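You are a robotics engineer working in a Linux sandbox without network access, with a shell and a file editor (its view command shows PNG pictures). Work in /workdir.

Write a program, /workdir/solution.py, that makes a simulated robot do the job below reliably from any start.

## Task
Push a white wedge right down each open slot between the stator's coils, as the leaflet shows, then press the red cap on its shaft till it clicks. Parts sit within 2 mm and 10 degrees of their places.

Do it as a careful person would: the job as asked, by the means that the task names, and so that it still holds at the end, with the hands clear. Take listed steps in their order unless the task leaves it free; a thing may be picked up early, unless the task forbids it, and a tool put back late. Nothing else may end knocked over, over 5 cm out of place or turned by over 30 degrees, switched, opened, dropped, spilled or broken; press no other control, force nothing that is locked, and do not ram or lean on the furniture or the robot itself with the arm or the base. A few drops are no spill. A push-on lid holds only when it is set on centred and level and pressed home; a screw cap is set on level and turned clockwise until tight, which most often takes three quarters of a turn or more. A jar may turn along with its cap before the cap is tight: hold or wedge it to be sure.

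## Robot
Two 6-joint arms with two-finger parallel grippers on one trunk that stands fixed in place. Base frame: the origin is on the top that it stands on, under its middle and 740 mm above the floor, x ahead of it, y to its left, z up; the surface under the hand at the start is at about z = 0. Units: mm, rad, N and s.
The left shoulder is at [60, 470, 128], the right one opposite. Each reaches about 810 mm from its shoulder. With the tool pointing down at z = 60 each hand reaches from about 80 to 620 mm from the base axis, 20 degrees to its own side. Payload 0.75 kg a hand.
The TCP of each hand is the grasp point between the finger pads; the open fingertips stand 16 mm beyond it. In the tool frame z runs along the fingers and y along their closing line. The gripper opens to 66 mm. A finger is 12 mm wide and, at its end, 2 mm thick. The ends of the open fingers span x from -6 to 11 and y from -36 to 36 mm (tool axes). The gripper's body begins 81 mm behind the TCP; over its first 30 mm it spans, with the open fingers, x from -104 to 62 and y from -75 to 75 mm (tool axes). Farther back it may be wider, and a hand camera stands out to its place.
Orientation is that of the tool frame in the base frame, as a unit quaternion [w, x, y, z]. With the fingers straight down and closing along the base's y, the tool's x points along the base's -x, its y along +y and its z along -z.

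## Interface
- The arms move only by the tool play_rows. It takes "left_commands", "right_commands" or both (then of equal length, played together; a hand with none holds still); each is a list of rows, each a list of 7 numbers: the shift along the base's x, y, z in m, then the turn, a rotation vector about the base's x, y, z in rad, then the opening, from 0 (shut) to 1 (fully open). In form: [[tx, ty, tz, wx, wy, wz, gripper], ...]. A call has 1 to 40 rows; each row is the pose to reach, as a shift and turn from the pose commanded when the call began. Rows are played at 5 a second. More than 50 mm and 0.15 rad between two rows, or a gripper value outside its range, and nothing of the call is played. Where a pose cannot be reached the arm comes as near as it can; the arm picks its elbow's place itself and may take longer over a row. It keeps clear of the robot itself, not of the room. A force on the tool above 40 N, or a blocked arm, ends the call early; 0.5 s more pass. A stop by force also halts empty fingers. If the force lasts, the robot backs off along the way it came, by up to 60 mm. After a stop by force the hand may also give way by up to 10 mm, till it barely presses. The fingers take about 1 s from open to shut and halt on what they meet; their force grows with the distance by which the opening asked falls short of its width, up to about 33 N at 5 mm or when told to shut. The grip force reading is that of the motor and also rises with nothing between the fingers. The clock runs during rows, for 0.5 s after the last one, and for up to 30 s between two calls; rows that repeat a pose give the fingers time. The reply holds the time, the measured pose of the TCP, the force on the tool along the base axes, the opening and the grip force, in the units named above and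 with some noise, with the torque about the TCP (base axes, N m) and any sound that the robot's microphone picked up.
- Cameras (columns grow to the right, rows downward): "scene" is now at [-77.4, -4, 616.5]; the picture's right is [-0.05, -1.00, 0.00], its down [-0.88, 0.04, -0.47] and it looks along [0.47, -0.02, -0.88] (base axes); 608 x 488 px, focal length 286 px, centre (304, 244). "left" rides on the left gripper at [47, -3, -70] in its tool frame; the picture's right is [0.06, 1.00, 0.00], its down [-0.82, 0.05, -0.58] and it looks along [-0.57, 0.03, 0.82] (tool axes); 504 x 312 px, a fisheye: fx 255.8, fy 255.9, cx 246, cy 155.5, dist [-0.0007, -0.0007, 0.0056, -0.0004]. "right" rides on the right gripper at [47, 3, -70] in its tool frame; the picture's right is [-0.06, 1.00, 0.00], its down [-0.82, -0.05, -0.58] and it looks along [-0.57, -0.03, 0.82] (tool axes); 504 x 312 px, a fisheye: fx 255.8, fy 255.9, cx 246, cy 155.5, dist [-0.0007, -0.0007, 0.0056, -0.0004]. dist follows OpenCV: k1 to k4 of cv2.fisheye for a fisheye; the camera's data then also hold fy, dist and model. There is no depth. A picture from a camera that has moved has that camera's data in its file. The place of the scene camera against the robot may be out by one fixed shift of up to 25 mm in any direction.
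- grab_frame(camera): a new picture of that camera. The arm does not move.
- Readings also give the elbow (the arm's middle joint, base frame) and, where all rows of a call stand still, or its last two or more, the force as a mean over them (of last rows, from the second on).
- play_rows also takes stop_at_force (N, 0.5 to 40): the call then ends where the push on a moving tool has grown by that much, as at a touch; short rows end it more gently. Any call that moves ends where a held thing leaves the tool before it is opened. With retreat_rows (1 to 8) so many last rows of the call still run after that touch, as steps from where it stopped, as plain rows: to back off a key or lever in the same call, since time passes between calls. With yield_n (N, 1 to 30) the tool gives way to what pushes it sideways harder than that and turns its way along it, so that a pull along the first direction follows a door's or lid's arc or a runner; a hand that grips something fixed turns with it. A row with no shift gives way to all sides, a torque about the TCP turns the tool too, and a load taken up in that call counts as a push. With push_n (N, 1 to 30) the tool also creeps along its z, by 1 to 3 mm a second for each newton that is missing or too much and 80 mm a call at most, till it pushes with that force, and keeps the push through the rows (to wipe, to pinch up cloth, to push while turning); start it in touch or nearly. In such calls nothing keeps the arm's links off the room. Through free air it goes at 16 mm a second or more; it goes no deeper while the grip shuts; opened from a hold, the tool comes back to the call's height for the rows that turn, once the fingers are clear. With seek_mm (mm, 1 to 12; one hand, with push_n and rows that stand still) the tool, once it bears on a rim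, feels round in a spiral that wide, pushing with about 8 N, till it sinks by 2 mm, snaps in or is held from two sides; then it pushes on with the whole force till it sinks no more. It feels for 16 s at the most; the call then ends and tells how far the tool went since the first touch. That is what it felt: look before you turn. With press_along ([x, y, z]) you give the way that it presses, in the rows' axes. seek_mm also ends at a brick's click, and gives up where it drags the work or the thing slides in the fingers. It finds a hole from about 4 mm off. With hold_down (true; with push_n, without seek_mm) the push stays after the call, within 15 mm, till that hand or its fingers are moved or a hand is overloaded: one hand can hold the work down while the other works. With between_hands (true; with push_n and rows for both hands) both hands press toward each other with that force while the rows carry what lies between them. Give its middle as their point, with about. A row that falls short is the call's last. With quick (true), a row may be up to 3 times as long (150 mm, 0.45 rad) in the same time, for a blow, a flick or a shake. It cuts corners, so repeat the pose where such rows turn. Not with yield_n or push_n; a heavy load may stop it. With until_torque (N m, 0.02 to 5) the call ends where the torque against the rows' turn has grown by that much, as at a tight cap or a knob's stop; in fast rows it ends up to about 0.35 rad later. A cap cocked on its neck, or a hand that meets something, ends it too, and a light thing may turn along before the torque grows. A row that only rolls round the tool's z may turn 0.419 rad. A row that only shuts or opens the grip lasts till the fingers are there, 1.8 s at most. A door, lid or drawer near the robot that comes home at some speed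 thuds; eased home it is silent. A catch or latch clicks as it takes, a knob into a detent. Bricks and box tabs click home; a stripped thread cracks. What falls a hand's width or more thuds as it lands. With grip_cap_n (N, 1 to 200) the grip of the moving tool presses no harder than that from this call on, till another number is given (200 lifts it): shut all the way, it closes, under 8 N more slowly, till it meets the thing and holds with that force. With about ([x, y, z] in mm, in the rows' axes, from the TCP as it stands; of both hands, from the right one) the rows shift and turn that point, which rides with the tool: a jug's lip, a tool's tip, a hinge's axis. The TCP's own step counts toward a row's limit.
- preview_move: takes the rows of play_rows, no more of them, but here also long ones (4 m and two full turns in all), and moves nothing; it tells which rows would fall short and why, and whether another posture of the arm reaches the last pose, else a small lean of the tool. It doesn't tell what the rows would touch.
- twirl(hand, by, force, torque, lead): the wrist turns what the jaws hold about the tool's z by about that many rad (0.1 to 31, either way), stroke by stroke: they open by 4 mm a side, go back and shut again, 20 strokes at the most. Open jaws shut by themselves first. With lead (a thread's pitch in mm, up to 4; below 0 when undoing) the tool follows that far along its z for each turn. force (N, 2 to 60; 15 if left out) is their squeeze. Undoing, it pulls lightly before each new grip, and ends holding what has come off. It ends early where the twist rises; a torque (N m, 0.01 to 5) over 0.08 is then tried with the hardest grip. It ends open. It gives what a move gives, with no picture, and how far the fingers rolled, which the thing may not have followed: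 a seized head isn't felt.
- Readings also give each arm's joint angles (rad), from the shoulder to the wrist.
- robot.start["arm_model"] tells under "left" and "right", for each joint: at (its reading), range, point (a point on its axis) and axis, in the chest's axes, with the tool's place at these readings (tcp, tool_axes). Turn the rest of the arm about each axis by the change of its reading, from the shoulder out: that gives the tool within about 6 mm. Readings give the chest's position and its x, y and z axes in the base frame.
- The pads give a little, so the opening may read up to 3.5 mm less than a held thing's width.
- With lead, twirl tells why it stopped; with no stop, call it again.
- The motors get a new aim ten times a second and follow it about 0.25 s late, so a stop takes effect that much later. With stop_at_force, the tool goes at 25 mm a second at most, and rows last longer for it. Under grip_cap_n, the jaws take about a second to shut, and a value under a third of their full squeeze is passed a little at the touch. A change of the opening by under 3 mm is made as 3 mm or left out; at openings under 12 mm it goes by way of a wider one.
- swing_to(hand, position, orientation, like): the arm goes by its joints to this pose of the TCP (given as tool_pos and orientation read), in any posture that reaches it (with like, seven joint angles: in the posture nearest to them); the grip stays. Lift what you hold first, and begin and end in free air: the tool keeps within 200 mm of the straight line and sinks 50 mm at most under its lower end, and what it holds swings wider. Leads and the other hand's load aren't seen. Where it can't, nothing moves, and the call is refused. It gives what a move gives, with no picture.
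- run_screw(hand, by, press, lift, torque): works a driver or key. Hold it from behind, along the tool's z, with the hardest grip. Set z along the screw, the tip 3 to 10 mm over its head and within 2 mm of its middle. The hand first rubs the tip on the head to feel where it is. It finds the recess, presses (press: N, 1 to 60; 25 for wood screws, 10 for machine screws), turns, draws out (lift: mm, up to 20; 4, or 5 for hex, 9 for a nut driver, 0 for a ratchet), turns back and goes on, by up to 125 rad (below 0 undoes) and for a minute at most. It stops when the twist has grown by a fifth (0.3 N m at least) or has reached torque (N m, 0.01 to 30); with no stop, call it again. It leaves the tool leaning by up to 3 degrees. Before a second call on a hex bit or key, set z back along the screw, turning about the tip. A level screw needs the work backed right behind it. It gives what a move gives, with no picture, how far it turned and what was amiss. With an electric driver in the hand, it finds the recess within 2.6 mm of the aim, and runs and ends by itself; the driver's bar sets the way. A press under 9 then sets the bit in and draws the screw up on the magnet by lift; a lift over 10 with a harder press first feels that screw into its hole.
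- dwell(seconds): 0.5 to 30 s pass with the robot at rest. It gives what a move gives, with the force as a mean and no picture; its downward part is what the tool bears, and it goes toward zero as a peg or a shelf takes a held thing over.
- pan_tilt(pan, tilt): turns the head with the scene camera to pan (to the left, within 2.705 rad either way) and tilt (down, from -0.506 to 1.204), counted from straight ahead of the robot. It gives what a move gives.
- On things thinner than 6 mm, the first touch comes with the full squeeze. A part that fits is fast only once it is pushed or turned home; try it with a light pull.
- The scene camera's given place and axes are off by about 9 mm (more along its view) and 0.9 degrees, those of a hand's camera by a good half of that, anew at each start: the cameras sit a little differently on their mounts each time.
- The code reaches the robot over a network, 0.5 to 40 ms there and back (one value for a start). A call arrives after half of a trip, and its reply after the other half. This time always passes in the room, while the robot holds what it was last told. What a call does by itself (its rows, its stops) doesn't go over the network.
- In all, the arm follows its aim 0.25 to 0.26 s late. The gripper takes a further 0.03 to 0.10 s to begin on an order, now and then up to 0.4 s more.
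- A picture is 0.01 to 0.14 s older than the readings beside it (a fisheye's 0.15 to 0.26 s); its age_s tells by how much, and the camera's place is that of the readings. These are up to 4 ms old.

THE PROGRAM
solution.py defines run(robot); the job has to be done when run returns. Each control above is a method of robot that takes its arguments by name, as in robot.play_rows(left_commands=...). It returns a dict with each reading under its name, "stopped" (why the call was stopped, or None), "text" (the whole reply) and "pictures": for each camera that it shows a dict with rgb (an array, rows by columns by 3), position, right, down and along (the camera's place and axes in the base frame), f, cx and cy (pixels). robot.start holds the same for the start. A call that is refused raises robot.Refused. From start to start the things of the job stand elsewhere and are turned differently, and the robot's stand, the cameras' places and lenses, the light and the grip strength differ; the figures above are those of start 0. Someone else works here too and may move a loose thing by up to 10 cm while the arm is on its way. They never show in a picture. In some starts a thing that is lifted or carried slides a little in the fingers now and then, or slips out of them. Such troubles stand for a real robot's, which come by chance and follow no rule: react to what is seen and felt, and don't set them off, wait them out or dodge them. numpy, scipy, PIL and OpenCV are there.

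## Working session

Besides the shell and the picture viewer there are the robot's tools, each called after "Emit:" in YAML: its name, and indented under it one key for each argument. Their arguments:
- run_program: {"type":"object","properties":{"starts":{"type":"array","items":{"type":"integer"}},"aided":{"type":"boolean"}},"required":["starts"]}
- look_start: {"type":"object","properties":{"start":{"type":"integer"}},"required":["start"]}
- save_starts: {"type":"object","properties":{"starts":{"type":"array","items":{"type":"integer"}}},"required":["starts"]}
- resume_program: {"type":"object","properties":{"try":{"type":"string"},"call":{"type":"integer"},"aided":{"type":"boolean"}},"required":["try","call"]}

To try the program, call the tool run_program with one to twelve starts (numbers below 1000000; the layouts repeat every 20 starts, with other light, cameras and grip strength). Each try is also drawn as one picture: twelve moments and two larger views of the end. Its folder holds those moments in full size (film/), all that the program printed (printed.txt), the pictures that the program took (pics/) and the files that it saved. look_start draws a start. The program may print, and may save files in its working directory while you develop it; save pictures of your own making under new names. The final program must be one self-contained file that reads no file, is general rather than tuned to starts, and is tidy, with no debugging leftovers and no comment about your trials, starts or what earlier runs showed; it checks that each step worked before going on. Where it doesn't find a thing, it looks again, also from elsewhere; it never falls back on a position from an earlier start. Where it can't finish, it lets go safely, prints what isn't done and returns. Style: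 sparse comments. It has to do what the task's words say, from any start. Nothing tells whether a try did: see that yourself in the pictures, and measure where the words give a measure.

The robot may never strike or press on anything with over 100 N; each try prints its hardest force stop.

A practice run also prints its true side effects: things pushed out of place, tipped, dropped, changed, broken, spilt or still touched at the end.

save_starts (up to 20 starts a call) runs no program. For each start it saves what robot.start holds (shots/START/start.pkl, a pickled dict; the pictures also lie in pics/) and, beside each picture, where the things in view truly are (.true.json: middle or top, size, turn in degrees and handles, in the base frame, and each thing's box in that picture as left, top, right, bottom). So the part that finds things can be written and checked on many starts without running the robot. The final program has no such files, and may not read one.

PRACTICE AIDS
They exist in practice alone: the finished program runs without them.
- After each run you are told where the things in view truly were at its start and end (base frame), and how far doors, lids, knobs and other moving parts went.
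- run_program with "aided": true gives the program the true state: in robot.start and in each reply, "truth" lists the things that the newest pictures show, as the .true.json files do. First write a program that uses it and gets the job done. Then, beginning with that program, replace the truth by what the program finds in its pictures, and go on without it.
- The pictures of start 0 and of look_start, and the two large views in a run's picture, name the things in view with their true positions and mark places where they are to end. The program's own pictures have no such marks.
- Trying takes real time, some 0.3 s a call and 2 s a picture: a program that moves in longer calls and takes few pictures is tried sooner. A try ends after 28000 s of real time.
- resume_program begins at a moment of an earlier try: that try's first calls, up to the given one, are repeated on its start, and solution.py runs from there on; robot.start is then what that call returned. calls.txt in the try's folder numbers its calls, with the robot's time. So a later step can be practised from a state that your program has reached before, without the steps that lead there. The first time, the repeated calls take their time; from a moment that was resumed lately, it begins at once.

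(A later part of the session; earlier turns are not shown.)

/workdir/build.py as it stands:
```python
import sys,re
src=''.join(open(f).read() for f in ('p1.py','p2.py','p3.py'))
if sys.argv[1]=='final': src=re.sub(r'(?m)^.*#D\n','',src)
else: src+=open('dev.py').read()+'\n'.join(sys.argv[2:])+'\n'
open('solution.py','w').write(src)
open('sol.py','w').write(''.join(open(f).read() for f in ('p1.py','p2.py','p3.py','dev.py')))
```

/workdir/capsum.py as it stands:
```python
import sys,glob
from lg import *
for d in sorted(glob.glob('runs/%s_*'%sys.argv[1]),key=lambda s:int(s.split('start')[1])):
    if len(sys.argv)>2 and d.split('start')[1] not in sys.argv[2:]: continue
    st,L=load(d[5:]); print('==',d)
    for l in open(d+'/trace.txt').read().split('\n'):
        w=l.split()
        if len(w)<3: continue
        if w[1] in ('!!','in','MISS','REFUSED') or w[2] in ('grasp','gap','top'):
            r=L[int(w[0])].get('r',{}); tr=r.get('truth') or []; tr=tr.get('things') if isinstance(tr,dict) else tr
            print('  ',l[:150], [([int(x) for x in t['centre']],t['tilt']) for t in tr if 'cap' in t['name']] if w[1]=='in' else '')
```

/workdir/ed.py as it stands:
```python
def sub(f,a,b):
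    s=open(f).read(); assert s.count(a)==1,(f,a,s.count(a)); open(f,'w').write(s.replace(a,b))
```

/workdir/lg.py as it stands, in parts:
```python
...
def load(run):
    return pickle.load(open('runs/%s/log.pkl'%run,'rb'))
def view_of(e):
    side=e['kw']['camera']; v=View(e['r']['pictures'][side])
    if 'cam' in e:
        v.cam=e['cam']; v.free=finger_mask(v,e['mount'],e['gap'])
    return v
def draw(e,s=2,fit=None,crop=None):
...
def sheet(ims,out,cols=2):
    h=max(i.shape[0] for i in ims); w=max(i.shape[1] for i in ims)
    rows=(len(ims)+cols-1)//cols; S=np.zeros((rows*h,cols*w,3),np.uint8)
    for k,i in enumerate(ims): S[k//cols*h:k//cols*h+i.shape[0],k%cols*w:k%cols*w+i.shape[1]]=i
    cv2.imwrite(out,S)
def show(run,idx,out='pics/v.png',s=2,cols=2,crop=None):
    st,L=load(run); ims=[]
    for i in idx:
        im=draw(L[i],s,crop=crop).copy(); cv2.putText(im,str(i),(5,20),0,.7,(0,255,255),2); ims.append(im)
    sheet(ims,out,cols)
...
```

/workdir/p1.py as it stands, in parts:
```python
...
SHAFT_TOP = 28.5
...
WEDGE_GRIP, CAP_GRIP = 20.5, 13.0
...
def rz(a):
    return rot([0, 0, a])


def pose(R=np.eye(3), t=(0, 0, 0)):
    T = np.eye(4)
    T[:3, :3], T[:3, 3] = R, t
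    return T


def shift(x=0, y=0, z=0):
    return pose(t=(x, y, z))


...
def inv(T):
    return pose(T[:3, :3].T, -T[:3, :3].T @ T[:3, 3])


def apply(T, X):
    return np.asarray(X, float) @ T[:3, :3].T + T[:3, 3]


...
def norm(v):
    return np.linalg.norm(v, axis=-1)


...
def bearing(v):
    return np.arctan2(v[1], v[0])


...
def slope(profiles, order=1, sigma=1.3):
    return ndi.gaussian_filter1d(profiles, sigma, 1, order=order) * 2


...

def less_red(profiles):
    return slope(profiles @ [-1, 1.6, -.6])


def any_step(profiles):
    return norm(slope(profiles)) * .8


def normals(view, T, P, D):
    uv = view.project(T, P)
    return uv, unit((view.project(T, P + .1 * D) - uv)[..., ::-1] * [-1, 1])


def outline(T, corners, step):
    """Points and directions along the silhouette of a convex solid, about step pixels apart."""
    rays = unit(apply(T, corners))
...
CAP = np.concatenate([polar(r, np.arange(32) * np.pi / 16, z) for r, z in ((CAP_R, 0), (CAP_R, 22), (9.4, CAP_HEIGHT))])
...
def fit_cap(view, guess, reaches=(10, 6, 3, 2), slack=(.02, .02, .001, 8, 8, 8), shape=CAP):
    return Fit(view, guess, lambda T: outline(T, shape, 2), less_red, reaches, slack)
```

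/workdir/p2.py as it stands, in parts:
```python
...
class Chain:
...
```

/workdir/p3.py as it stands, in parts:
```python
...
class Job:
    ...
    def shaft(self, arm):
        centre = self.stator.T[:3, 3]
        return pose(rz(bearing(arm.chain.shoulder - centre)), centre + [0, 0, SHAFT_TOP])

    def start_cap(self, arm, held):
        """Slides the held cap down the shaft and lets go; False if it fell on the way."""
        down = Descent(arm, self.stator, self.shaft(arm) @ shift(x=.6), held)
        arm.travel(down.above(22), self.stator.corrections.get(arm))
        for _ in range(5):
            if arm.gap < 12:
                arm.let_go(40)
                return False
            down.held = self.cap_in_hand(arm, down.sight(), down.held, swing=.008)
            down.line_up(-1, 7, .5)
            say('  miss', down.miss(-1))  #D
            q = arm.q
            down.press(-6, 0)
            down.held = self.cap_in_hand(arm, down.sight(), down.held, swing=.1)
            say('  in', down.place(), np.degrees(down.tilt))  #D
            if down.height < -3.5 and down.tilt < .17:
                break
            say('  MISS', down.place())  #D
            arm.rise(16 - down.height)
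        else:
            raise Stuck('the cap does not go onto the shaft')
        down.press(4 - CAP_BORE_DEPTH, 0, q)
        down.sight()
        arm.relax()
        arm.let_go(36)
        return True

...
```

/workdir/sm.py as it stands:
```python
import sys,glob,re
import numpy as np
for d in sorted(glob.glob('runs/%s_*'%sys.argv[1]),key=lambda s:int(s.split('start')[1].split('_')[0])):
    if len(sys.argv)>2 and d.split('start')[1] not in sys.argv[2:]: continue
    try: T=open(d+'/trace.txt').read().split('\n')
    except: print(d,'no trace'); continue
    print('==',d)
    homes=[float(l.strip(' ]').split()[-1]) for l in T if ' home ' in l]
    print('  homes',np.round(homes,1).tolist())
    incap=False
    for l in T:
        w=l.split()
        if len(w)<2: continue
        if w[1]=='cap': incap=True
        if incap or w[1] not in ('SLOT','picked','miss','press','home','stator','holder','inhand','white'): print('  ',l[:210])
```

Emit:
run_program:
  starts: [2,19,15,3,4,6,7,16]
  aided: true

```text
start 2: the program ran to its end; ended at 85 s after 56 calls; force stops 0; side effects: none; picture: runs/021_start2/film.png
truly, at the start (base frame, mm): hard slot wedge middle [100.0, 214.0, 22.0], turned -101.0 degrees; hard slot wedge middle [140.0, 207.0, 22.0], turned -101.0 degrees; hard slot wedge middle [179.0, 199.0, 22.0], turned -101.0 degrees; hard slot wedge middle [218.0, 191.0, 22.0], turned -101.0 degrees; hard slot wedge middle [257.0, 183.0, 22.0], turned -101.0 degrees; hard slot wedge middle [297.0, 176.0, 22.0], turned -101.0 degrees; hard slot wedge middle [191.0, -202.0, 22.0], turned -73.0 degrees; hard slot wedge middle [229.0, -190.0, 22.0], turned -73.0 degrees; hard slot wedge middle [267.0, -178.0, 22.0], turned -73.0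 degrees; hard slot wedge middle [305.0, -166.0, 22.0], turned -73.0 degrees; hard slot wedge middle [343.0, -155.0, 22.0], turned -73.0 degrees; shaft cap middle [231.0, -74.0, 12.0], turned 23.0 degrees; half-wedged stator middle [310.0, 50.0, 74.0], turned -90.0 degrees; wedge holder middle [286.0, -172.0, 8.0], turned -73.0 degrees; wedge holder middle [198.0, 195.0, 8.0], turned -101.0 degrees; wedging leaflet middle [573.0, -2.0, 133.0], turned -78.0 degrees
truly, at the end (base frame, mm): hard slot wedge middle [140.0, 207.0, 22.0], turned -101.0 degrees; hard slot wedge middle [179.0, 199.0, 22.0], turned -101.0 degrees; hard slot wedge middle [218.0, 191.0, 22.0], turned -101.0 degrees; hard slot wedge middle [257.0, 183.0, 22.0], turned -101.0 degrees; hard slot wedge middle [297.0, 176.0, 22.0], turned -101.0 degrees; hard slot wedge middle [305.0, -166.0, 22.0], turned -73.0 degrees; hard slot wedge middle [343.0, -155.0, 22.0], turned -73.0 degrees; shaft cap middle [310.0, 50.0, 130.0], turned 28.0 degrees; wedge holder middle [286.0, -172.0, 8.0], turned -73.0 degrees; wedge holder middle [198.0, 195.0, 8.0], turned -101.0 degrees; half-wedged stator middle [310.0, 50.0, 74.0], turned -90.0 degrees
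Every slot holds a wedge and the cap has clicked.

start 19: the program ran to its end; ended at 85 s after 52 calls; force stops 0; side effects: none; picture: runs/021_start19/film.png
truly, at the start (base frame, mm): hard slot wedge middle [136.0, 255.0, 22.0], turned -117.0 degrees; hard slot wedge middle [172.0, 237.0, 22.0], turned -117.0 degrees; hard slot wedge middle [207.0, 219.0, 22.0], turned -117.0 degrees; hard slot wedge middle [243.0, 201.0, 22.0], turned -117.0 degrees; hard slot wedge middle [279.0, 183.0, 22.0], turned -117.0 degrees; hard slot wedge middle [314.0, 165.0, 22.0], turned -117.0 degrees; hard slot wedge middle [178.0, -209.0, 22.0], turned -99.0 degrees; hard slot wedge middle [217.0, -215.0, 22.0], turned -99.0 degrees; hard slot wedge middle [257.0, -221.0, 22.0], turned -99.0 degrees; hard slot wedge middle [296.0, -227.0, 22.0], turned -99.0 degrees; hard slot wedge middle [336.0, -233.0, 22.0], turned -99.0 degrees; shaft cap middle [291.0, -103.0, 12.0], turned -101.0 degrees; half-wedged stator middle [360.0, 0.0, 74.0], turned -90.0 degrees; wedge holder middle [277.0, -224.0, 8.0], turned -99.0 degrees; wedge holder middle [225.0, 210.0, 8.0], turned -117.0 degrees
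truly, at the end (base frame, mm): hard slot wedge middle [243.0, 201.0, 22.0], turned -117.0 degrees; hard slot wedge middle [279.0, 183.0, 22.0], turned -117.0 degrees; hard slot wedge middle [314.0, 165.0, 22.0], turned -117.0 degrees; hard slot wedge middle [178.0, -209.0, 22.0], turned -99.0 degrees; hard slot wedge middle [217.0, -215.0, 22.0], turned -99.0 degrees; hard slot wedge middle [257.0, -221.0, 22.0], turned -99.0 degrees; hard slot wedge middle [336.0, -233.0, 22.0], turned -99.0 degrees; shaft cap middle [360.0, 0.0, 130.0], turned -89.0 degrees; wedge holder middle [277.0, -224.0, 8.0], turned -99.0 degrees; wedge holder middle [225.0, 210.0, 8.0], turned -117.0 degrees; half-wedged stator middle [360.0, 0.0, 74.0], turned -90.0 degrees
Every slot holds a wedge and the cap has clicked.

start 15: the program ran to its end; ended at 156 s after 114 calls; force stops 1, the hardest at 40 N; side effects: none; picture: runs/021_start15/film.png
truly, at the start (base frame, mm): hard slot wedge middle [257.0, -256.0, 22.0], turned 73.0 degrees; hard slot wedge middle [219.0, -244.0, 22.0], turned 73.0 degrees; hard slot wedge middle [181.0, -233.0, 22.0], turned 73.0 degrees; hard slot wedge middle [142.0, -221.0, 22.0], turned 73.0 degrees; hard slot wedge middle [104.0, -210.0, 22.0], turned 73.0 degrees; hard slot wedge middle [66.0, -198.0, 22.0], turned 73.0 degrees; hard slot wedge middle [240.0, 236.0, 22.0], turned 83.0 degrees; hard slot wedge middle [200.0, 240.0, 22.0], turned 83.0 degrees; hard slot wedge middle [160.0, 245.0, 22.0], turned 83.0 degrees; hard slot wedge middle [120.0, 250.0, 22.0], turned 83.0 degrees; hard slot wedge middle [81.0, 255.0, 22.0], turned 83.0 degrees; shaft cap middle [165.0, 93.0, 12.0], turned -11.0 degrees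; half-wedged stator middle [140.0, 0.0, 74.0], turned 90.0 degrees; wedge holder middle [162.0, -227.0, 8.0], turned 73.0 degrees; wedge holder middle [140.0, 248.0, 8.0], turned 83.0 degrees
truly, at the end (base frame, mm): hard slot wedge middle [257.0, -256.0, 22.0], turned 73.0 degrees; hard slot wedge middle [219.0, -244.0, 22.0], turned 73.0 degrees; shaft cap middle [140.0, 0.0, 130.0], turned 28.0 degrees; wedge holder middle [162.0, -227.0, 8.0], turned 73.0 degrees; wedge holder middle [140.0, 248.0, 8.0], turned 83.0 degrees; half-wedged stator middle [140.0, 0.0, 74.0], turned 90.0 degrees
Every slot holds a wedge and the cap has clicked.

start 3: the program ran to its end; ended at 65 s after 43 calls; force stops 1, the hardest at 40 N; side effects: none; picture: runs/021_start3/film.png
truly, at the start (base frame, mm): hard slot wedge middle [230.0, 228.0, 22.0], turned -105.0 degrees; hard slot wedge middle [269.0, 218.0, 22.0], turned -105.0 degrees; hard slot wedge middle [307.0, 207.0, 22.0], turned -105.0 degrees; hard slot wedge middle [346.0, 197.0, 22.0], turned -105.0 degrees; hard slot wedge middle [385.0, 187.0, 22.0], turned -105.0 degrees; hard slot wedge middle [423.0, 176.0, 22.0], turned -105.0 degrees; hard slot wedge middle [249.0, -226.0, 22.0], turned -88.0 degrees; hard slot wedge middle [289.0, -225.0, 22.0], turned -88.0 degrees; hard slot wedge middle [328.0, -224.0, 22.0], turned -88.0 degrees; hard slot wedge middle [368.0, -223.0, 22.0], turned -88.0 degrees; hard slot wedge middle [408.0, -222.0, 22.0], turned -88.0 degrees; shaft cap middle [148.0, -57.0, 12.0], turned -96.0 degrees; half-wedged stator middle [360.0, 0.0, 74.0], turned -90.0 degrees; wedge holder middle [327.0, 202.0, 8.0], turned -105.0 degrees; wedge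 holder middle [348.0, -223.0, 8.0], turned -88.0 degrees; wedging leaflet middle [617.0, 9.0, 133.0], turned -90.0 degrees
truly, at the end (base frame, mm): hard slot wedge middle [269.0, 218.0, 22.0], turned -105.0 degrees; hard slot wedge middle [307.0, 207.0, 22.0], turned -105.0 degrees; hard slot wedge middle [346.0, 197.0, 22.0], turned -105.0 degrees; hard slot wedge middle [385.0, 187.0, 22.0], turned -105.0 degrees; hard slot wedge middle [423.0, 176.0, 22.0], turned -105.0 degrees; hard slot wedge middle [249.0, -226.0, 22.0], turned -88.0 degrees; hard slot wedge middle [289.0, -225.0, 22.0], turned -88.0 degrees; hard slot wedge middle [328.0, -224.0, 22.0], turned -88.0 degrees; hard slot wedge middle [368.0, -223.0, 22.0], turned -88.0 degrees; hard slot wedge middle [408.0, -222.0, 22.0], turned -88.0 degrees; shaft cap middle [360.0, 0.0, 130.0], turned -117.0 degrees; wedge holder middle [348.0, -223.0, 8.0], turned -88.0 degrees; wedge holder middle [327.0, 202.0, 8.0], turned -105.0 degrees; half-wedged stator middle [360.0, 0.0, 74.0], turned -90.0 degrees
Every slot holds a wedge and the cap has clicked.

start 4: the program ran to its end; ended at 66 s after 43 calls; force stops 0; side effects: none; picture: runs/021_start4/film.png
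truly, at the start (base frame, mm): hard slot wedge middle [185.0, 161.0, 22.0], turned -61.0 degrees; hard slot wedge middle [220.0, 181.0, 22.0], turned -61.0 degrees; hard slot wedge middle [255.0, 200.0, 22.0], turned -61.0 degrees; hard slot wedge middle [290.0, 220.0, 22.0], turned -61.0 degrees; hard slot wedge middle [325.0, 240.0, 22.0], turned -61.0 degrees; hard slot wedge middle [359.0, 259.0, 22.0], turned -61.0 degrees; hard slot wedge middle [253.0, -229.0, 22.0], turned -86.0 degrees; hard slot wedge middle [293.0, -226.0, 22.0], turned -86.0 degrees; hard slot wedge middle [333.0, -223.0, 22.0], turned -86.0 degrees; hard slot wedge middle [372.0, -221.0, 22.0], turned -86.0 degrees; hard slot wedge middle [412.0, -218.0, 22.0], turned -86.0 degrees; shaft cap middle [161.0, 19.0, 12.0], turned -90.0 degrees; half-wedged stator middle [360.0, 0.0, 74.0], turned -90.0 degrees; wedge holder middle [272.0, 210.0, 8.0], turned -61.0 degrees; wedge holder middle [352.0, -222.0, 8.0], turned -86.0 degrees
truly, at the end (base frame, mm): hard slot wedge middle [253.0, -229.0, 22.0], turned -86.0 degrees; hard slot wedge middle [293.0, -226.0, 22.0], turned -86.0 degrees; hard slot wedge middle [333.0, -223.0, 22.0], turned -86.0 degrees; hard slot wedge middle [372.0, -221.0, 22.0], turned -86.0 degrees; hard slot wedge middle [412.0, -218.0, 22.0], turned -86.0 degrees; shaft cap middle [360.0, 0.0, 130.0], turned -71.0 degrees; wedge holder middle [352.0, -222.0, 8.0], turned -86.0 degrees; wedge holder middle [272.0, 210.0, 8.0], turned -61.0 degrees; half-wedged stator middle [360.0, 0.0, 74.0], turned -90.0 degrees
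Every slot holds a wedge and the cap has clicked.

start 6: the program ran to its end; ended at 80 s after 53 calls; force stops 0; side effects: none; picture: runs/021_start6/film.png
truly, at the start (base frame, mm): hard slot wedge middle [237.0, 180.0, 22.0], turned -70.0 degrees; hard slot wedge middle [275.0, 193.0, 22.0], turned -70.0 degrees; hard slot wedge middle [313.0, 207.0, 22.0], turned -70.0 degrees; hard slot wedge middle [350.0, 221.0, 22.0], turned -70.0 degrees; hard slot wedge middle [388.0, 235.0, 22.0], turned -70.0 degrees; hard slot wedge middle [425.0, 249.0, 22.0], turned -70.0 degrees; hard slot wedge middle [295.0, -147.0, 22.0], turned -115.0 degrees; hard slot wedge middle [331.0, -164.0, 22.0], turned -115.0 degrees; hard slot wedge middle [367.0, -181.0, 22.0], turned -115.0 degrees; hard slot wedge middle [404.0, -198.0, 22.0], turned -115.0 degrees; hard slot wedge middle [440.0, -214.0, 22.0], turned -115.0 degrees; shaft cap middle [174.0, 20.0, 12.0], turned -103.0 degrees; half-wedged stator middle [360.0, 0.0, 74.0], turned -90.0 degrees; wedge holder middle [331.0, 214.0, 8.0], turned -70.0 degrees; wedge holder middle [386.0, -189.0, 8.0], turned -115.0 degrees; wedging leaflet middle [650.0, 102.0, 133.0], turned -95.0 degrees
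truly, at the end (base frame, mm): hard slot wedge middle [295.0, -147.0, 22.0], turned -115.0 degrees; hard slot wedge middle [331.0, -164.0, 22.0], turned -115.0 degrees; hard slot wedge middle [367.0, -181.0, 22.0], turned -115.0 degrees; hard slot wedge middle [404.0, -198.0, 22.0], turned -115.0 degrees; hard slot wedge middle [440.0, -214.0, 22.0], turned -115.0 degrees; shaft cap middle [360.0, 0.0, 130.0], turned -89.0 degrees; wedge holder middle [331.0, 214.0, 8.0], turned -70.0 degrees; wedge holder middle [386.0, -189.0, 8.0], turned -115.0 degrees; half-wedged stator middle [360.0, 0.0, 74.0], turned -90.0 degrees; wedging leaflet middle [650.0, 102.0, 133.0], turned -95.0 degrees
Every slot holds a wedge and the cap has clicked.

start 7: the program ran to its end; ended at 76 s after 50 calls; force stops 0; side effects: none; picture: runs/021_start7/film.png
truly, at the start (base frame, mm): hard slot wedge middle [274.0, 131.0, 22.0], turned -88.0 degrees; hard slot wedge middle [314.0, 132.0, 22.0], turned -88.0 degrees; hard slot wedge middle [354.0, 133.0, 22.0], turned -88.0 degrees; hard slot wedge middle [434.0, 136.0, 22.0], turned -88.0 degrees; hard slot wedge middle [474.0, 137.0, 22.0], turned -88.0 degrees; hard slot wedge middle [175.0, -245.0, 22.0], turned -71.0 degrees; hard slot wedge middle [213.0, -232.0, 22.0], turned -71.0 degrees; hard slot wedge middle [251.0, -219.0, 22.0], turned -71.0 degrees; hard slot wedge middle [289.0, -206.0, 22.0], turned -71.0 degrees; hard slot wedge middle [327.0, -193.0, 22.0], turned -71.0 degrees; shaft cap middle [168.0, 11.0, 12.0], turned -58.0 degrees; half-wedged stator middle [360.0, 0.0, 74.0], turned -90.0 degrees; wedge holder middle [270.0, -213.0, 8.0], turned -71.0 degrees; wedge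 holder middle [374.0, 134.0, 8.0], turned -88.0 degrees; wedging leaflet middle [665.0, -106.0, 133.0], turned -99.0 degrees
truly, at the end (base frame, mm): hard slot wedge middle [314.0, 132.0, 22.0], turned -88.0 degrees; hard slot wedge middle [354.0, 133.0, 22.0], turned -88.0 degrees; hard slot wedge middle [394.0, 135.0, 22.0], turned -88.0 degrees; hard slot wedge middle [434.0, 136.0, 22.0], turned -88.0 degrees; hard slot wedge middle [474.0, 137.0, 22.0], turned -88.0 degrees; hard slot wedge middle [175.0, -245.0, 22.0], turned -71.0 degrees; hard slot wedge middle [213.0, -232.0, 22.0], turned -71.0 degrees; hard slot wedge middle [251.0, -219.0, 22.0], turned -71.0 degrees; hard slot wedge middle [289.0, -206.0, 22.0], turned -71.0 degrees; hard slot wedge middle [327.0, -193.0, 22.0], turned -71.0 degrees; shaft cap middle [360.0, 0.0, 130.0], turned -39.0 degrees; wedge holder middle [270.0, -213.0, 8.0], turned -71.0 degrees; wedge holder middle [374.0, 134.0, 8.0], turned -88.0 degrees; half-wedged stator middle [360.0, 0.0, 74.0], turned -90.0 degrees
Every slot holds a wedge and the cap has clicked.

start 16: the program ran to its end; ended at 65 s after 40 calls; force stops 0; side effects: none; picture: runs/021_start16/film.png
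truly, at the start (base frame, mm): hard slot wedge middle [203.0, 225.0, 22.0], turned -111.0 degrees; hard slot wedge middle [240.0, 211.0, 22.0], turned -111.0 degrees; hard slot wedge middle [277.0, 197.0, 22.0], turned -111.0 degrees; hard slot wedge middle [315.0, 183.0, 22.0], turned -111.0 degrees; hard slot wedge middle [352.0, 169.0, 22.0], turned -111.0 degrees; hard slot wedge middle [390.0, 154.0, 22.0], turned -111.0 degrees; hard slot wedge middle [103.0, -240.0, 22.0], turned -101.0 degrees; hard slot wedge middle [143.0, -248.0, 22.0], turned -101.0 degrees; hard slot wedge middle [182.0, -255.0, 22.0], turned -101.0 degrees; hard slot wedge middle [221.0, -262.0, 22.0], turned -101.0 degrees; hard slot wedge middle [261.0, -270.0, 22.0], turned -101.0 degrees; shaft cap middle [199.0, -51.0, 12.0], turned -86.0 degrees; half-wedged stator middle [310.0, -50.0, 74.0], turned -90.0 degrees; wedge holder middle [202.0, -259.0, 8.0], turned -101.0 degrees; wedge holder middle [296.0, 190.0, 8.0], turned -111.0 degrees; wedging leaflet middle [575.0, -174.0, 133.0], turned -96.0 degrees
truly, at the end (base frame, mm): hard slot wedge middle [390.0, 154.0, 22.0], turned -111.0 degrees; hard slot wedge middle [143.0, -248.0, 22.0], turned -101.0 degrees; hard slot wedge middle [182.0, -255.0, 22.0], turned -101.0 degrees; hard slot wedge middle [221.0, -262.0, 22.0], turned -101.0 degrees; hard slot wedge middle [261.0, -270.0, 22.0], turned -101.0 degrees; shaft cap middle [310.0, -50.0, 130.0], turned -51.0 degrees; wedge holder middle [202.0, -259.0, 8.0], turned -101.0 degrees; wedge holder middle [296.0, 190.0, 8.0], turned -111.0 degrees; wedging leaflet middle [575.0, -174.0, 133.0], turned -96.0 degrees; half-wedged stator middle [310.0, -50.0, 74.0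], turned -90.0 degrees
Every slot holds a wedge and the cap has clicked.
```

```bash
cd /workdir && python3 capsum.py 021
```

```text
== runs/021_start2
   21 cap grasp right [-114.88   20.  ] 20 0 21.29 
   36   in [-0.61  1.97 -1.19] 1.18 [([312, 49, 149], 0)]
   36   MISS [-0.61  1.97 -1.19] 
   42   in [-1.54 -0.13 -5.96] 1.60 [([310, 50, 145], 4)]
   53 !! ['press', 'click_cap'] ['heard: snap'] 
   54 cap top [ 0.16 -0.96  4.73] True 
== runs/021_start3
   16 cap grasp right [-102.17    0.  ] 20 0 42.32 
   28   in [-0.44 -0.02 -8.16] 1.85 [([360, 0, 140], 1)]
   39 !! ['press', 'click_cap'] ['heard: snap', 'stopped in row 4 (right hand): the force on the tool passed its limit at 40 N (the readings are from aft 
   40 cap top [-0.76 -2.1   4.36] True 
== runs/021_start4
   16 cap grasp left [102.39   0.  ] 20 0 42.83 
   30   in [-0.41  0.33 -6.37] 2.73 [([359, 1, 143], 4)]
   40 !! ['press', 'click_cap'] ['heard: snap'] 
   41 cap top [-0.58  0.33  4.14] True 
== runs/021_start6
   16 cap grasp left [104.62   0.  ] 20 0 25.97 
   38   in [ -0.7   -0.36 -10.05] 3.56 [([360, 1, 139], 4)]
   50 !! ['press', 'click_cap'] ['heard: snap'] 
   51 cap top [ 0.16 -1.43  4.46] True 
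== runs/021_start7
   16 cap grasp left [103.77   0.  ] 20 0 35.59 
   36   in [-1.03  0.16 -7.19] 4.78 [([359, 1, 142], 6)]
   47 !! ['press', 'click_cap'] ['heard: snap'] 
   48 cap top [-0.18  0.28  5.18] True 
== runs/021_start15
   16 cap grasp left [75.71 30.  ] 20 0 12.38 
   37   in [-0.54 -0.25 -2.21] 9.16 [([139, 3, 148], 10)]
   37   MISS [-0.54 -0.25 -2.21] 
   51   in [ 3.01 -0.06  0.74] 12.25 [([140, 1, 144], 4)]
   51   MISS [ 3.01 -0.06  0.74] 
   65   in [-1.95  0.14 -0.92] 2.14 [([141, -5, 145], 25)]
   65   MISS [-1.95  0.14 -0.92] 
   80   in [-0.45 -0.54 -3.54] 7.68 [([140, 4, 147], 15)]
   81 !! ['press', 'start_cap'] ['stopped in row 5 (left hand): the held thing left the tool; the commanded pose is now the measured one'] 
   94 cap top [-1.01 -0.35 22.83] False 
   101 !! ['press', 'click_cap'] ['stopped in row 3 (left hand): the force on the tool passed its limit at 40 N (the readings are from after the stop); t 
   102 cap top [-0.64 -0.36 22.71] False 
   111 !! ['press', 'click_cap'] ['heard: snap'] 
   112 cap top [-4.74  0.82  4.03] True 
== runs/021_start16
   16 cap grasp right [-152.85   30.  ] 20 0 19.16 
   29   in [-0.47  0.31 -6.56] 1.06 [([310, -51, 143], 2)]
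   37 !! ['press', 'click_cap'] ['heard: snap'] 
   38 cap top [-1.74  1.18  3.95] True 
== runs/021_start19
   21 cap grasp right [-123.24   30.  ] 20 0 24.84 
   37   in [-1.9   0.46 -3.99] 3.38 [([360, -1, 146], 4)]
   49 !! ['press', 'click_cap'] ['heard: snap'] 
   50 cap top [ 0.9  -1.01  4.75] True 
```

```bash
cd /workdir && cat > t10.py <<'E'
import sys,glob
from lg import *
st,L=load(sys.argv[1]); a,b=int(sys.argv[2]),int(sys.argv[3])
held=None
for i in range(1,min(b,len(L))):
    e=L[i]; r=e.get('r')
    if not r: continue
    if 'S' in e: S=e['S']
    if 'held' in e: held=e['held']
    if 'fit2' in e and e['fit2']['share']>.35: held=e['mount']@e['fit2']['T']@shift(z=-CAP_GRIP)
    if i<a or 'side' not in e or held is None: continue
    side=e['side']; ch=Chain(st,side); c=S[:3,3]
    tgt=pose(rz(bearing(ch.shoulder-c)),c+[0,0,SHAFT_TOP])
    tr=r.get('truth'); tr=tr.get('things') if isinstance(tr,dict) else tr
    cp=[t for t in tr if 'cap' in t['name']]; s=[t for t in tr if 'stator' in t['name']]
    true=(tgt[:3,:3].T@(np.array(cp[0]['centre'])-np.array(s[0]['centre'])*[1,1,0]-[0,0,149.8])).round(1),cp[0]['tilt'] if cp and s else None
    if e['call']=='grab_frame':
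        T=S@inv(e['mount']@e['fit']['T']); extra='fit %d %.2f'%(e['fit']['count'],e['fit']['share'])
        if 'fit2' in e: extra+=' cap %.2f'%e['fit2']['share']
    else: T=e['T']; extra=str(np.array(r[side+'_contact_force']).round(0))+' gap %.1f'%r[side+'_finger_gap']+' '+str(((e['q']-e['qc'])*1000).round(0))
    print(i,e['who'][1][:6],(inv(tgt)@T@held)[:3,3].round(1),'true',*true,extra)
E
python3 t10.py 021_start15 26 68; python3 t10.py 021_start2 27 43; python3 sm.py 021 3 | tail -7
```

```text
28 sight [-0.3  1.8 21.8] true [ 0.2  1.  22.2] 0 fit 140 0.82 cap 0.68
29 land [-0.  -0.7  8.5] true [-0.2 -1.   9.2] 1 [-0. -3.  6.] gap 18.9 [-1.  2. -2.  8.  5. -4.]
30 land [-0.2 -0.   7.2] true [0.  0.  7.2] 1 [ 0. -2.  4.] gap 18.9 [ 0.  4. -2.  6.  3. -5.]
31 land [-0.   0.   7.7] true [0.  0.  8.2] 1 [ 0. -3.  6.] gap 20.7 [-0.  4. -4.  7.  5. -9.]
32 land [1.3 0.3 7.4] true [2.1 0.6 7.2] 1 [-1. -2.  7.] gap 20.7 [ 4.  1.  1. -3.  3.  9.]
33 sight [1.2 1.  7.6] true [2.1 0.6 7.2] 1 fit 138 0.75
34 land [ 1.3 -0.   5.5] true [ 2.  -0.3  6.2] 0 [-1.  0.  3.] gap 20.7 [ 1.  5. -1.  6.  6.  5.]
35 sight [1.2 0.3 7.5] true [ 2.  -0.3  5.2] 0 fit 141 0.77
36 press [ 1.6  0.7 -6.6] true [ 3.1  0.5 -1.8] 10 [-2. 12. -2.] gap 20.1 [ 2.  4.  5. -2.  8. -1.]
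37 sight [ 0.1 -0.2 -2.2] true [ 3.1  0.5 -1.8] 10 fit 147 0.81 cap 0.67
38 move [ 1.  -0.  18.6] true [ 3.9 -0.7 19.2] 11 [ 0.  0. -9.] gap 20.1 [ 1. 38. 15. -3.  0.  6.]
39 sight [ 1.8 -0.5 18.9] true [ 3.9 -0.7 19.2] 11 fit 148 0.78 cap 0.72
40 land [0.4 0.5 7. ] true [1.2 0.8 8.2] 3 [-1. -1.  4.] gap 20.1 [ 3.  2.  1.  3. -0.  4.]
41 sight [0.4 0.8 8. ] true [1.2 0.8 8.2] 3 fit 139 0.73
42 land [ 0.4 -0.6  6.4] true [ 0.8 -1.2  6.2] 3 [ 1. -4.  6.] gap 20.1 [-1.  5. -2.  6.  3. -5.]
43 land [-0.1 -0.2  7. ] true [ 1.  -0.2  7.2] 3 [ 0. -3.  5.] gap 20.1 [ 3.  4. -1. -3. -1.  4.]
44 land [0.2 0.5 7. ] true [ 1.  -0.2  7.2] 3 [-1. -2.  6.] gap 20.1 [ 2.  7. -6.  4.  7.  5.]
45 sight [0.2 0.5 7.2] true [ 1.  -0.2  7.2] 3 fit 146 0.77
46 land [0.9 0.4 7.7] true [2.1 0.6 7.2] 3 [ 0. -3.  6.] gap 20.1 [ 4.  2.  1. -1. -0.  7.]
47 sight [1.  1.  7.6] true [2.1 0.6 7.2] 3 fit 135 0.72
48 land [0.8 0.3 7.8] true [ 2.  -0.3  7.2] 3 [-0. -2.  7.] gap 20.1 [ 3.  2. -1.  2.  2.  6.]
49 sight [ 0.7 -0.4  7.3] true [ 2.  -0.3  7.2] 3 fit 139 0.73
50 press [ 0.2 -0.3 -5.7] true [ 1.  -0.2 -5.8] 4 [-1.  6.  0.] gap 19.8 [-1.  1.  9.  2. -2. -3.]
51 sight [ 3.6 -0.1  0.7] true [ 1.  -0.2 -5.8] 4 fit 128 0.72 cap 0.51
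52 move [ 4.9  0.3 18.2] true [ 2.  -0.3 11.2] 4 [-0.  1. -9.] gap 19.8 [ 1. 39. 14. -1.  3.  5.]
53 sight [ 2.9 -0.2 16.5] true [ 2.  -0.3 11.2] 4 fit 144 0.75 cap 0.61
54 land [0.2 0.6 7. ] true [-3.1 -0.5  1.2] 16 [-0. -4.  6.] gap 19.8 [ 3.  4. -1.  4. -1.  7.]
55 land [ 0.4 -0.7  6.8] true [-3.3 -1.4  1.2] 16 [-1. -4.  6.] gap 19.8 [-1.  4. -1.  6. -0.  5.]
56 land [ 1.5 -0.2  7.4] true [-2.1 -0.6  2.2] 16 [-1. -1.  4.] gap 19.8 [1. 1. 2. 3. 0. 2.]
57 land [1.4 0.2 6.7] true [-2.1 -0.6  1.2] 16 [-1.  1.  4.] gap 19.8 [2. 2. 3. 4. 1. 4.]
58 sight [1.6 0.2 7.7] true [-2.1 -0.6  1.2] 16 fit 143 0.77
59 land [ 1.2 -0.3  6.9] true [-2.1 -0.6  1.2] 15 [-0. -1.  6.] gap 19.8 [ 1.  2.  2.  5.  1. -2.]
60 sight [ 1.3 -0.1  7.1] true [-2.1 -0.6  1.2] 15 fit 139 0.75
61 land [ 0.8 -1.   6.5] true [-3.5 -2.4  0.2] 14 [ 0. -1.  4.] gap 19.8 [-0.  5. -2.  3.  4. -1.]
62 land [ 0.9 -0.5  6.7] true [-3.3 -1.4  0.2] 12 [ 0. -2.  5.] gap 19.8 [-1.  2.  3.  4. -1. -1.]
63 sight [ 0.9 -0.4  7.5] true [-3.3 -1.4  0.2] 12 fit 138 0.73
64 press [ 0.5  0.9 -3.3] true [-5.1 -0.1 -4.8] 25 [-2. 12.  1.] gap 20.1 [ 1. -2.  6.  3.  1. -1.]
65 sight [-1.3  0.1 -0.9] true [-5.1 -0.1 -4.8] 25 fit 137 0.82 cap 0.48
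66 move [-1.1  0.4 17.1] true [-5.1 -0.1 13.2] 25 [-0.  2. -8.] gap 19.8 [ 1. 49.  4. -1.  9. -4.]
67 sight [-0.4 -0.3 13.6] true [-5.1 -0.1 13.2] 25 fit 125 0.63 cap 0.67
29 sight [-0.4  0.8 26.3] true [-0.4  0.9 26.2] 0 fit 123 0.72 cap 0.69
30 land [ 1.  -0.7  6.3] true [ 1.3 -0.5  6.2] 1 [-1.  0.  4.] gap 18.6 [ 4.  3.  7. -1.  0.  7.]
31 land [ 0.5 -0.1  7.3] true [0.9 0.4 7.2] 1 [0. 1. 5.] gap 20.1 [ 1.  8. -5.  6. 11.  5.]
32 sight [ 0.2 -1.   7.2] true [0.9 0.4 7.2] 1 fit 125 0.74
33 land [0.7 0.4 6.7] true [0.5 1.3 7.2] 1 [-1. -1.  4.] gap 20.1 [2. 6. 0. 2. 6. 4.]
34 sight [0.5 0.5 7.2] true [0.5 1.3 7.2] 1 fit 119 0.70
35 press [-0.3  1.2 -2. ] true [ 0.   2.2 -0.8] 0 [ -6. -17.  -0.] gap 20.5 [ 0. -2.  8. -4. -2.  2.]
36 sight [-0.   2.  -1.2] true [ 0.   2.2 -0.8] 0 fit 124 0.72 cap 0.82
37 move [ 0.1  1.8 14. ] true [ 0.5  1.3 16.2] 1 [ -9. -20.  -6.] gap 20.1 [-0.  4. 20. -1. -7.  6.]
38 sight [ 0.2  2.  15.5] true [ 0.5  1.3 16.2] 1 fit 119 0.69 cap 0.84
39 land [ 1.2 -0.5  7.5] true [ 2.2 -0.   8.2] 2 [1. 3. 5.] gap 20.1 [ 3. -0.  9.  2. -1.  7.]
40 sight [ 0.8 -0.4  8.5] true [ 2.2 -0.   8.2] 2 fit 126 0.75
41 press [ 0.  -0.3 -5.1] true [ 0.   0.  -4.8] 4 [1. 1. 5.] gap 20.1 [ 0.  3.  7. -1. -1.  0.]
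42 sight [-0.9 -0.1 -6. ] true [ 0.   0.  -4.8] 4 fit 133 0.79 cap 0.92
   29   press -15.80 0 [ -0.38  -0.01 -16.53] [-2. -3.  3.]
   36   press 4.20 10 [-0.97 -1.48  5.58] [-14. -20.   4.]
   37   press 4.20 18 [-0.92 -1.47  5.39] [ 6.  9. 27.]
   38   press 4.20 26 [-0.9  -1.69  5.29] [-6. -9. 20.]
   39 !! ['press', 'click_cap'] ['heard: snap', 'stopped in row 4 (right hand): the force on the tool passed its limit at 40 N (the readings are from after the stop); the commanded pose is now the measured one']
   39   press 4.20 33 [-0.45 -1.89  4.58] [14. 20. 12.]
   40 cap top [-0.76 -2.1   4.36] True
```

```bash
cd /workdir && python3 - <<'E'
from lg import *
st,L=load('021_start15')
ims=[]
for i in (28,37,51,53,65,67):
    im=draw(L[i],4,fit=L[i]['fit2'],crop=(190,40,320,170)).copy(); cv2.putText(im,str(i),(5,20),0,.7,(0,255,255),2); ims.append(im)
sheet(ims,'pics/v.png',3)
E
```

```text
(no output)
```

View /workdir/pics/v.png

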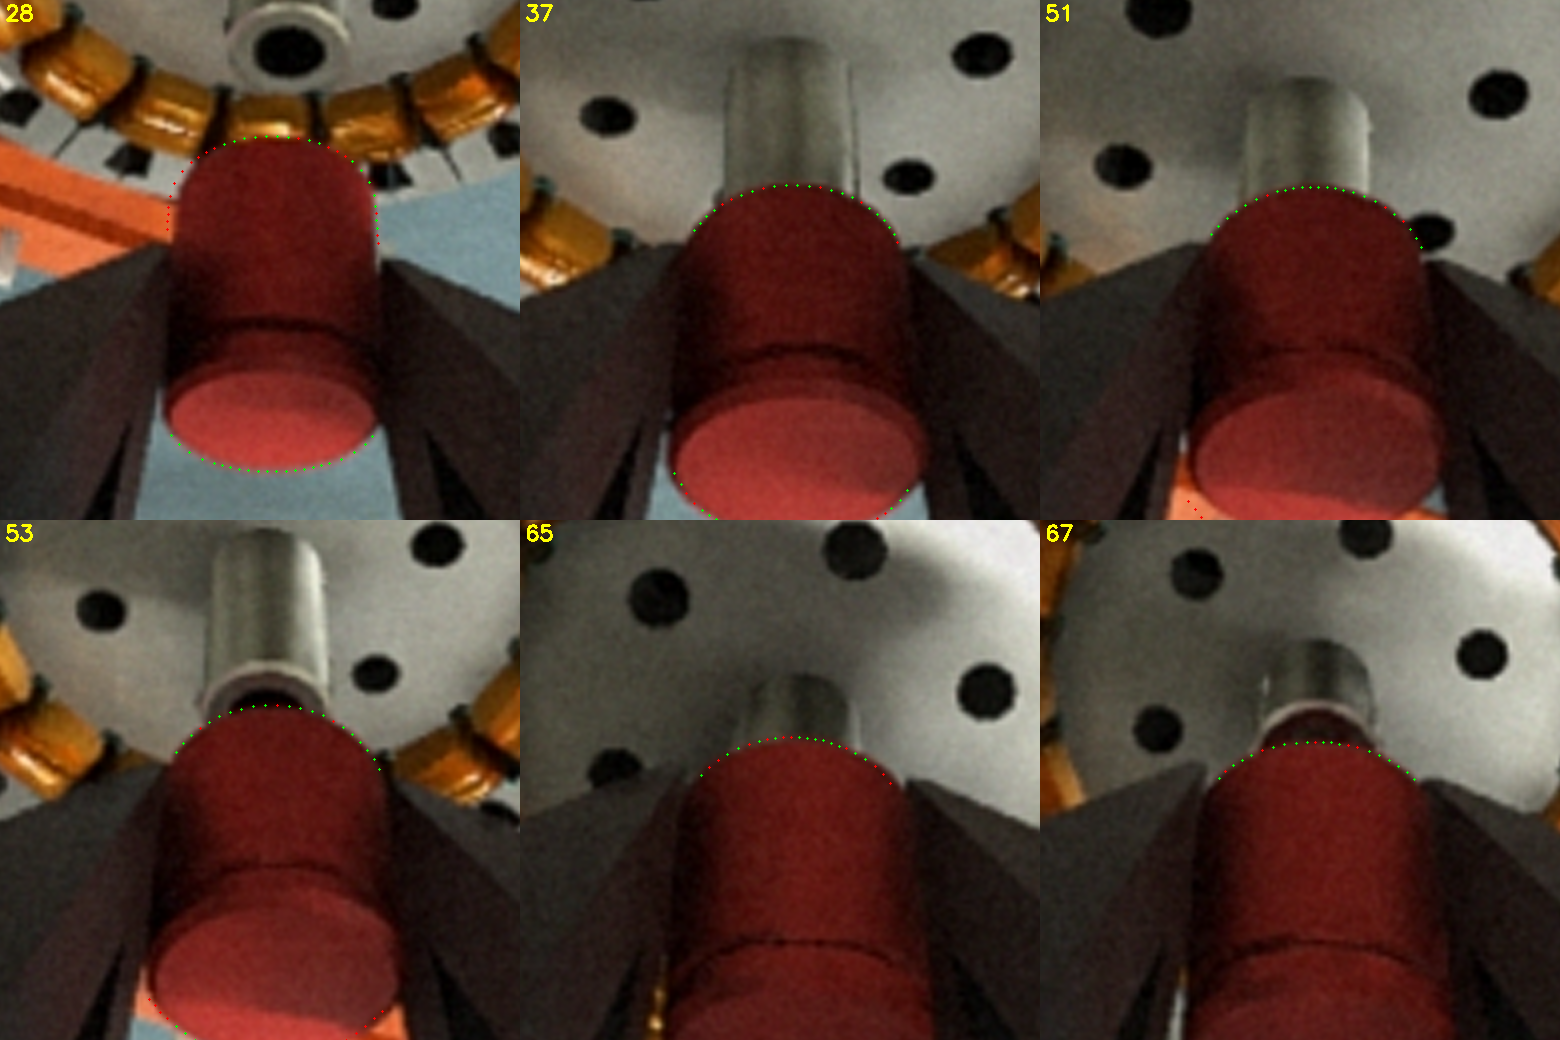

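```bash
cd /workdir && python3 - <<'E'
from ed import sub
sub('p1.py','''def less_red(profiles):
    return slope(profiles @ [-1, 1.6, -.6])


def any_step(profiles):
    return norm(slope(profiles)) * .8
''','''def any_step(profiles):
    return norm(slope(profiles)) * .8


def end_of_red(profiles):
    r, g, b = np.moveaxis((profiles + 2) / (profiles + 2).sum(2, keepdims=True), 2, 0)
    red = (r > .48) & (g - b < .08)
    tint = np.median((g - b)[red]) if red.any() else 0
    red = np.clip((r - .42) / .08, 0, 1) * np.clip((tint + .08 - g + b) / .04, 0, 1)
    return any_step(profiles) * np.roll(red, 5, 1) * (1 - np.roll(red, -5, 1))
''')
sub('p1.py','less_red, reaches','end_of_red, reaches')
sub('p3.py','self.shaft(arm) @ shift(x=.6)','self.shaft(arm)')
E
python3 build.py dev LIMIT=0; cat > t11.py <<'E'
import sys,glob
from lg import *
import sol
for d in sorted(glob.glob('runs/019*')+glob.glob('runs/02[01]*')):
    st,L=load(d[5:]); CG={'019':9,'020':14,'021':13}[d[5:8]]
    held=None; out=[]; stand=[]
    for i in range(1,len(L)):
        e=L[i]; r=e.get('r')
        if e.get('tag')=='cap':
            pre=e; v=view_of(e); f=fit_cap(v,e['fit']['T']@shift(1.5,1.5,0)); pre['new']=f.T
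            if e['fit']['share']>.5: stand.append((round(e['fit']['share'],2),round(f.share,2),round(norm((f.T-e['fit']['T'])[:3,3]),1)))
        if not('start_cap' in e['who'] and e['call']=='grab_frame' and 'S' in e): continue
        v=view_of(e)
        if held is None:
            p=(pre['cam']@pre['new'])[:3,3]; T=pre['cam']@inv(pre['mount'])
            held=inv(T)@pose(rz(bearing(T[:,0])),p); held[1,3]=0
        tr=r.get('truth'); tr=tr.get('things') if isinstance(tr,dict) else tr
        c=[t for t in tr if 'cap' in t['name']][0]; s=[t for t in tr if 'stator' in t['name']][0]
        w=min(e['gap']+1.3,21)
        shape=CAP*[1,w/21,1]-[0,0,CG]
        g=inv(e['mount'])@held@shift(z=CG)
        sw=.1 if L[i-1]['who'][1]=='press' else .008
        f=fit_cap(v,g,(14,8,4,2,2),(.01,sw,.001,1,1,1.5),shape)
        if f.share<.6: f=max(f,fit_cap(v,g,(24,14,8,4,2,2),(.05,.2,.001,3,1,4),shape),key=lambda f:f.share)
        held=e['mount']@f.T@shift(z=-CG)
        cam=e['S']@inv(e['fit']['T']); o=e['S'][:3,3]*[1,1,0]
        R=rz(bearing(Chain(st,e['side']).shoulder-o))
        true=np.array(c['centre'])-np.array(s['centre'])*[1,1,0]
        X=cam@f.T; er=R.T@(apply(X,[0,0,12-CG])-o-true)
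        out.append('%d[%.1f %.1f %.1f t%d/%d %.2f]'%(i,*er,round(np.degrees(np.arccos(X[2,2]))),c['tilt'],f.share))
    a=np.array(stand)
    print(d[5:],'stand',a.min(0)[:2],a.max(0)[2],'|',*(out if '021_start15' in d or '020_start19' in d else out[:1]+out[-2:]))
E
python3 t11.py
```

```text
019_start1 stand [0.74 0.7 ] 2.0 |
019_start12 stand [0.69 0.74] 2.1 | 24[-1.7 0.2 -1.4 t3/3 0.67] 26[-0.6 -0.7 -0.1 t3/3 0.50] 30[-1.5 -0.1 -1.4 t2/0 0.72]
019_start13 stand [0.68 0.88] 0.8 | 24[0.6 -0.3 0.5 t1/0 0.74] 26[1.0 -0.4 1.2 t1/1 0.78] 30[0.4 -0.2 0.3 t7/7 0.74]
019_start17 stand [0.58 0.77] 0.7 | 24[-0.6 -0.6 -0.6 t7/4 0.61] 29[-0.1 -0.7 -0.1 t4/2 0.63] 33[-0.9 0.1 -0.1 t6/5 0.72]
019_start18 stand [0.78 0.86] 0.4 | 29[0.9 -0.3 1.3 t1/1 0.87] 56[-0.9 -0.1 -1.2 t12/8 0.73] 60[-0.9 0.2 -0.8 t16/13 0.62]
019_start19 stand [0.7  0.84] 1.9 |
019_start2 stand [0.84 0.8 ] 1.1 | 29[-0.2 0.5 -0.5 t5/4 0.80] 31[-0.8 -0.2 -0.3 t6/6 0.69] 35[-0.9 -0.1 -0.9 t1/2 0.85]
019_start9 stand [0.75 0.84] 0.6 | 24[-0.7 -0.2 0.0 t2/3 0.88] 26[-0.7 0.5 0.7 t6/5 0.64] 30[-0.7 0.0 -0.7 t1/3 0.88]
020_start1 stand [0.72 0.81] 1.0 | 34[-0.2 -0.3 0.2 t3/2 0.63] 39[-2.3 -0.1 -0.1 t7/2 0.81] 42[-1.2 0.2 -0.1 t0/1 0.69]
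020_start15 stand [0.69 0.8 ] 0.7 | 31[-0.1 0.2 -0.3 t0/1 0.68] 45[-0.6 1.1 0.7 t1/3 0.73] 48[-0.8 -0.1 -0.7 t2/1 0.88]
020_start18 stand [0.81 0.86] 1.0 | 32[-0.0 -0.2 1.3 t1/0 0.73] 35[1.0 0.1 2.3 t1/1 0.67] 38[0.1 -0.1 1.0 t4/3 0.89]
020_start19 stand [0.69 0.78] 0.7 | 42[-0.4 -0.3 -0.3 t1/1 0.69] 45[-0.6 0.3 1.0 t2/0 0.66] 47[-0.2 -0.9 0.6 t7/0 0.68] 49[-1.6 0.3 -0.7 t4/3 0.80] 51[-1.0 0.2 -0.3 t4/2 0.79] 53[-0.7 -1.8 1.5 t2/1 0.68] 55[-0.8 -0.2 -1.2 t1/1 0.88] 57[-1.2 -0.3 -0.4 t0/0 0.90] 59[-1.1 -1.0 0.3 t1/1 0.74] 62[-1.6 0.4 -1.0 t7/9 0.72]
020_start2 stand [0.79 0.76] 1.0 |
020_start8 stand [0.66 0.77] 2.0 | 26[-0.9 0.4 -0.8 t5/1 0.89] 31[-0.4 -1.0 -0.1 t5/1 0.79] 34[-0.6 0.2 0.5 t2/1 0.91]
021_start15 stand [0.66 0.77] 1.7 | 28[-0.6 0.5 -0.7 t4/0 0.69] 33[-0.3 0.4 0.2 t5/1 0.70] 35[-0.3 0.7 2.2 t4/0 0.65] 37[-1.2 -0.5 -0.6 t9/10 0.79] 39[-0.5 0.4 -0.7 t9/11 0.66] 41[-0.6 0.1 -0.2 t2/3 0.70] 45[-0.5 0.7 0.0 t1/3 0.65] 47[-0.8 0.5 0.4 t1/3 0.72] 49[-0.9 0.0 0.1 t1/3 0.58] 51[-0.8 -0.3 0.1 t2/4 0.67] 53[-1.1 -0.1 -0.0 t2/4 0.62] 58[-0.6 0.3 -0.2 t19/16 0.65] 60[-1.0 0.2 -1.0 t19/15 0.83] 63[-0.6 0.7 0.1 t19/12 0.63] 65[-0.7 -0.3 -0.8 t28/25 0.63] 67[-0.1 -0.5 -0.3 t27/25 0.82] 69[-0.4 1.0 1.1 t3/2 0.76] 73[-0.9 0.6 0.2 t2/2 0.77] 76[-0.2 0.6 0.5 t2/2 0.85] 78[-0.7 0.1 0.6 t2/2 0.77] 80[-1.9 0.1 -0.7 t9/15 0.79] 82[-3.1 -0.6 -0.3 t6/24 0.50]
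021_start16 stand [0.8 0.8] 1.2 | 24[-0.7 0.1 -0.7 t1/1 0.68] 29[-1.1 -0.2 0.1 t3/2 0.84] 31[-0.6 0.5 -0.9 t3/1 0.81]
021_start19 stand [0.66 0.78] 0.6 | 29[-0.4 0.7 -0.5 t2/1 0.67] 37[-1.5 0.0 -0.3 t3/4 0.86] 39[-0.7 0.3 -0.8 t1/3 0.94]
021_start2 stand [0.81 0.83] 0.6 | 29[0.0 -0.0 0.1 t0/0 0.80] 42[-0.4 -0.1 -1.0 t2/4 0.83] 44[-1.0 -0.1 -0.9 t1/4 0.76]
021_start3 stand [0.76 0.78] 0.4 | 24[0.9 -0.4 1.6 t7/5 0.76] 28[0.5 -0.1 1.7 t1/1 0.68] 30[-0.0 0.0 0.8 t1/0 0.64]
021_start4 stand [0.84 0.83] 0.6 | 24[-0.3 -0.0 -0.2 t6/7 0.69] 30[-1.0 0.0 0.0 t1/4 0.85] 32[-0.1 -0.0 -0.3 t2/3 0.71]
021_start6 stand [0.77 0.8 ] 0.5 | 24[0.6 0.3 -0.1 t8/8 0.68] 38[-0.8 0.3 0.1 t2/4 0.82] 40[-1.3 0.3 -0.9 t1/3 0.68]
021_start7 stand [0.73 0.78] 1.6 | 26[0.1 0.3 -0.2 t7/8 0.67] 36[-0.9 0.1 0.7 t4/6 0.73] 38[-0.3 0.2 -0.1 t1/2 0.73]
```

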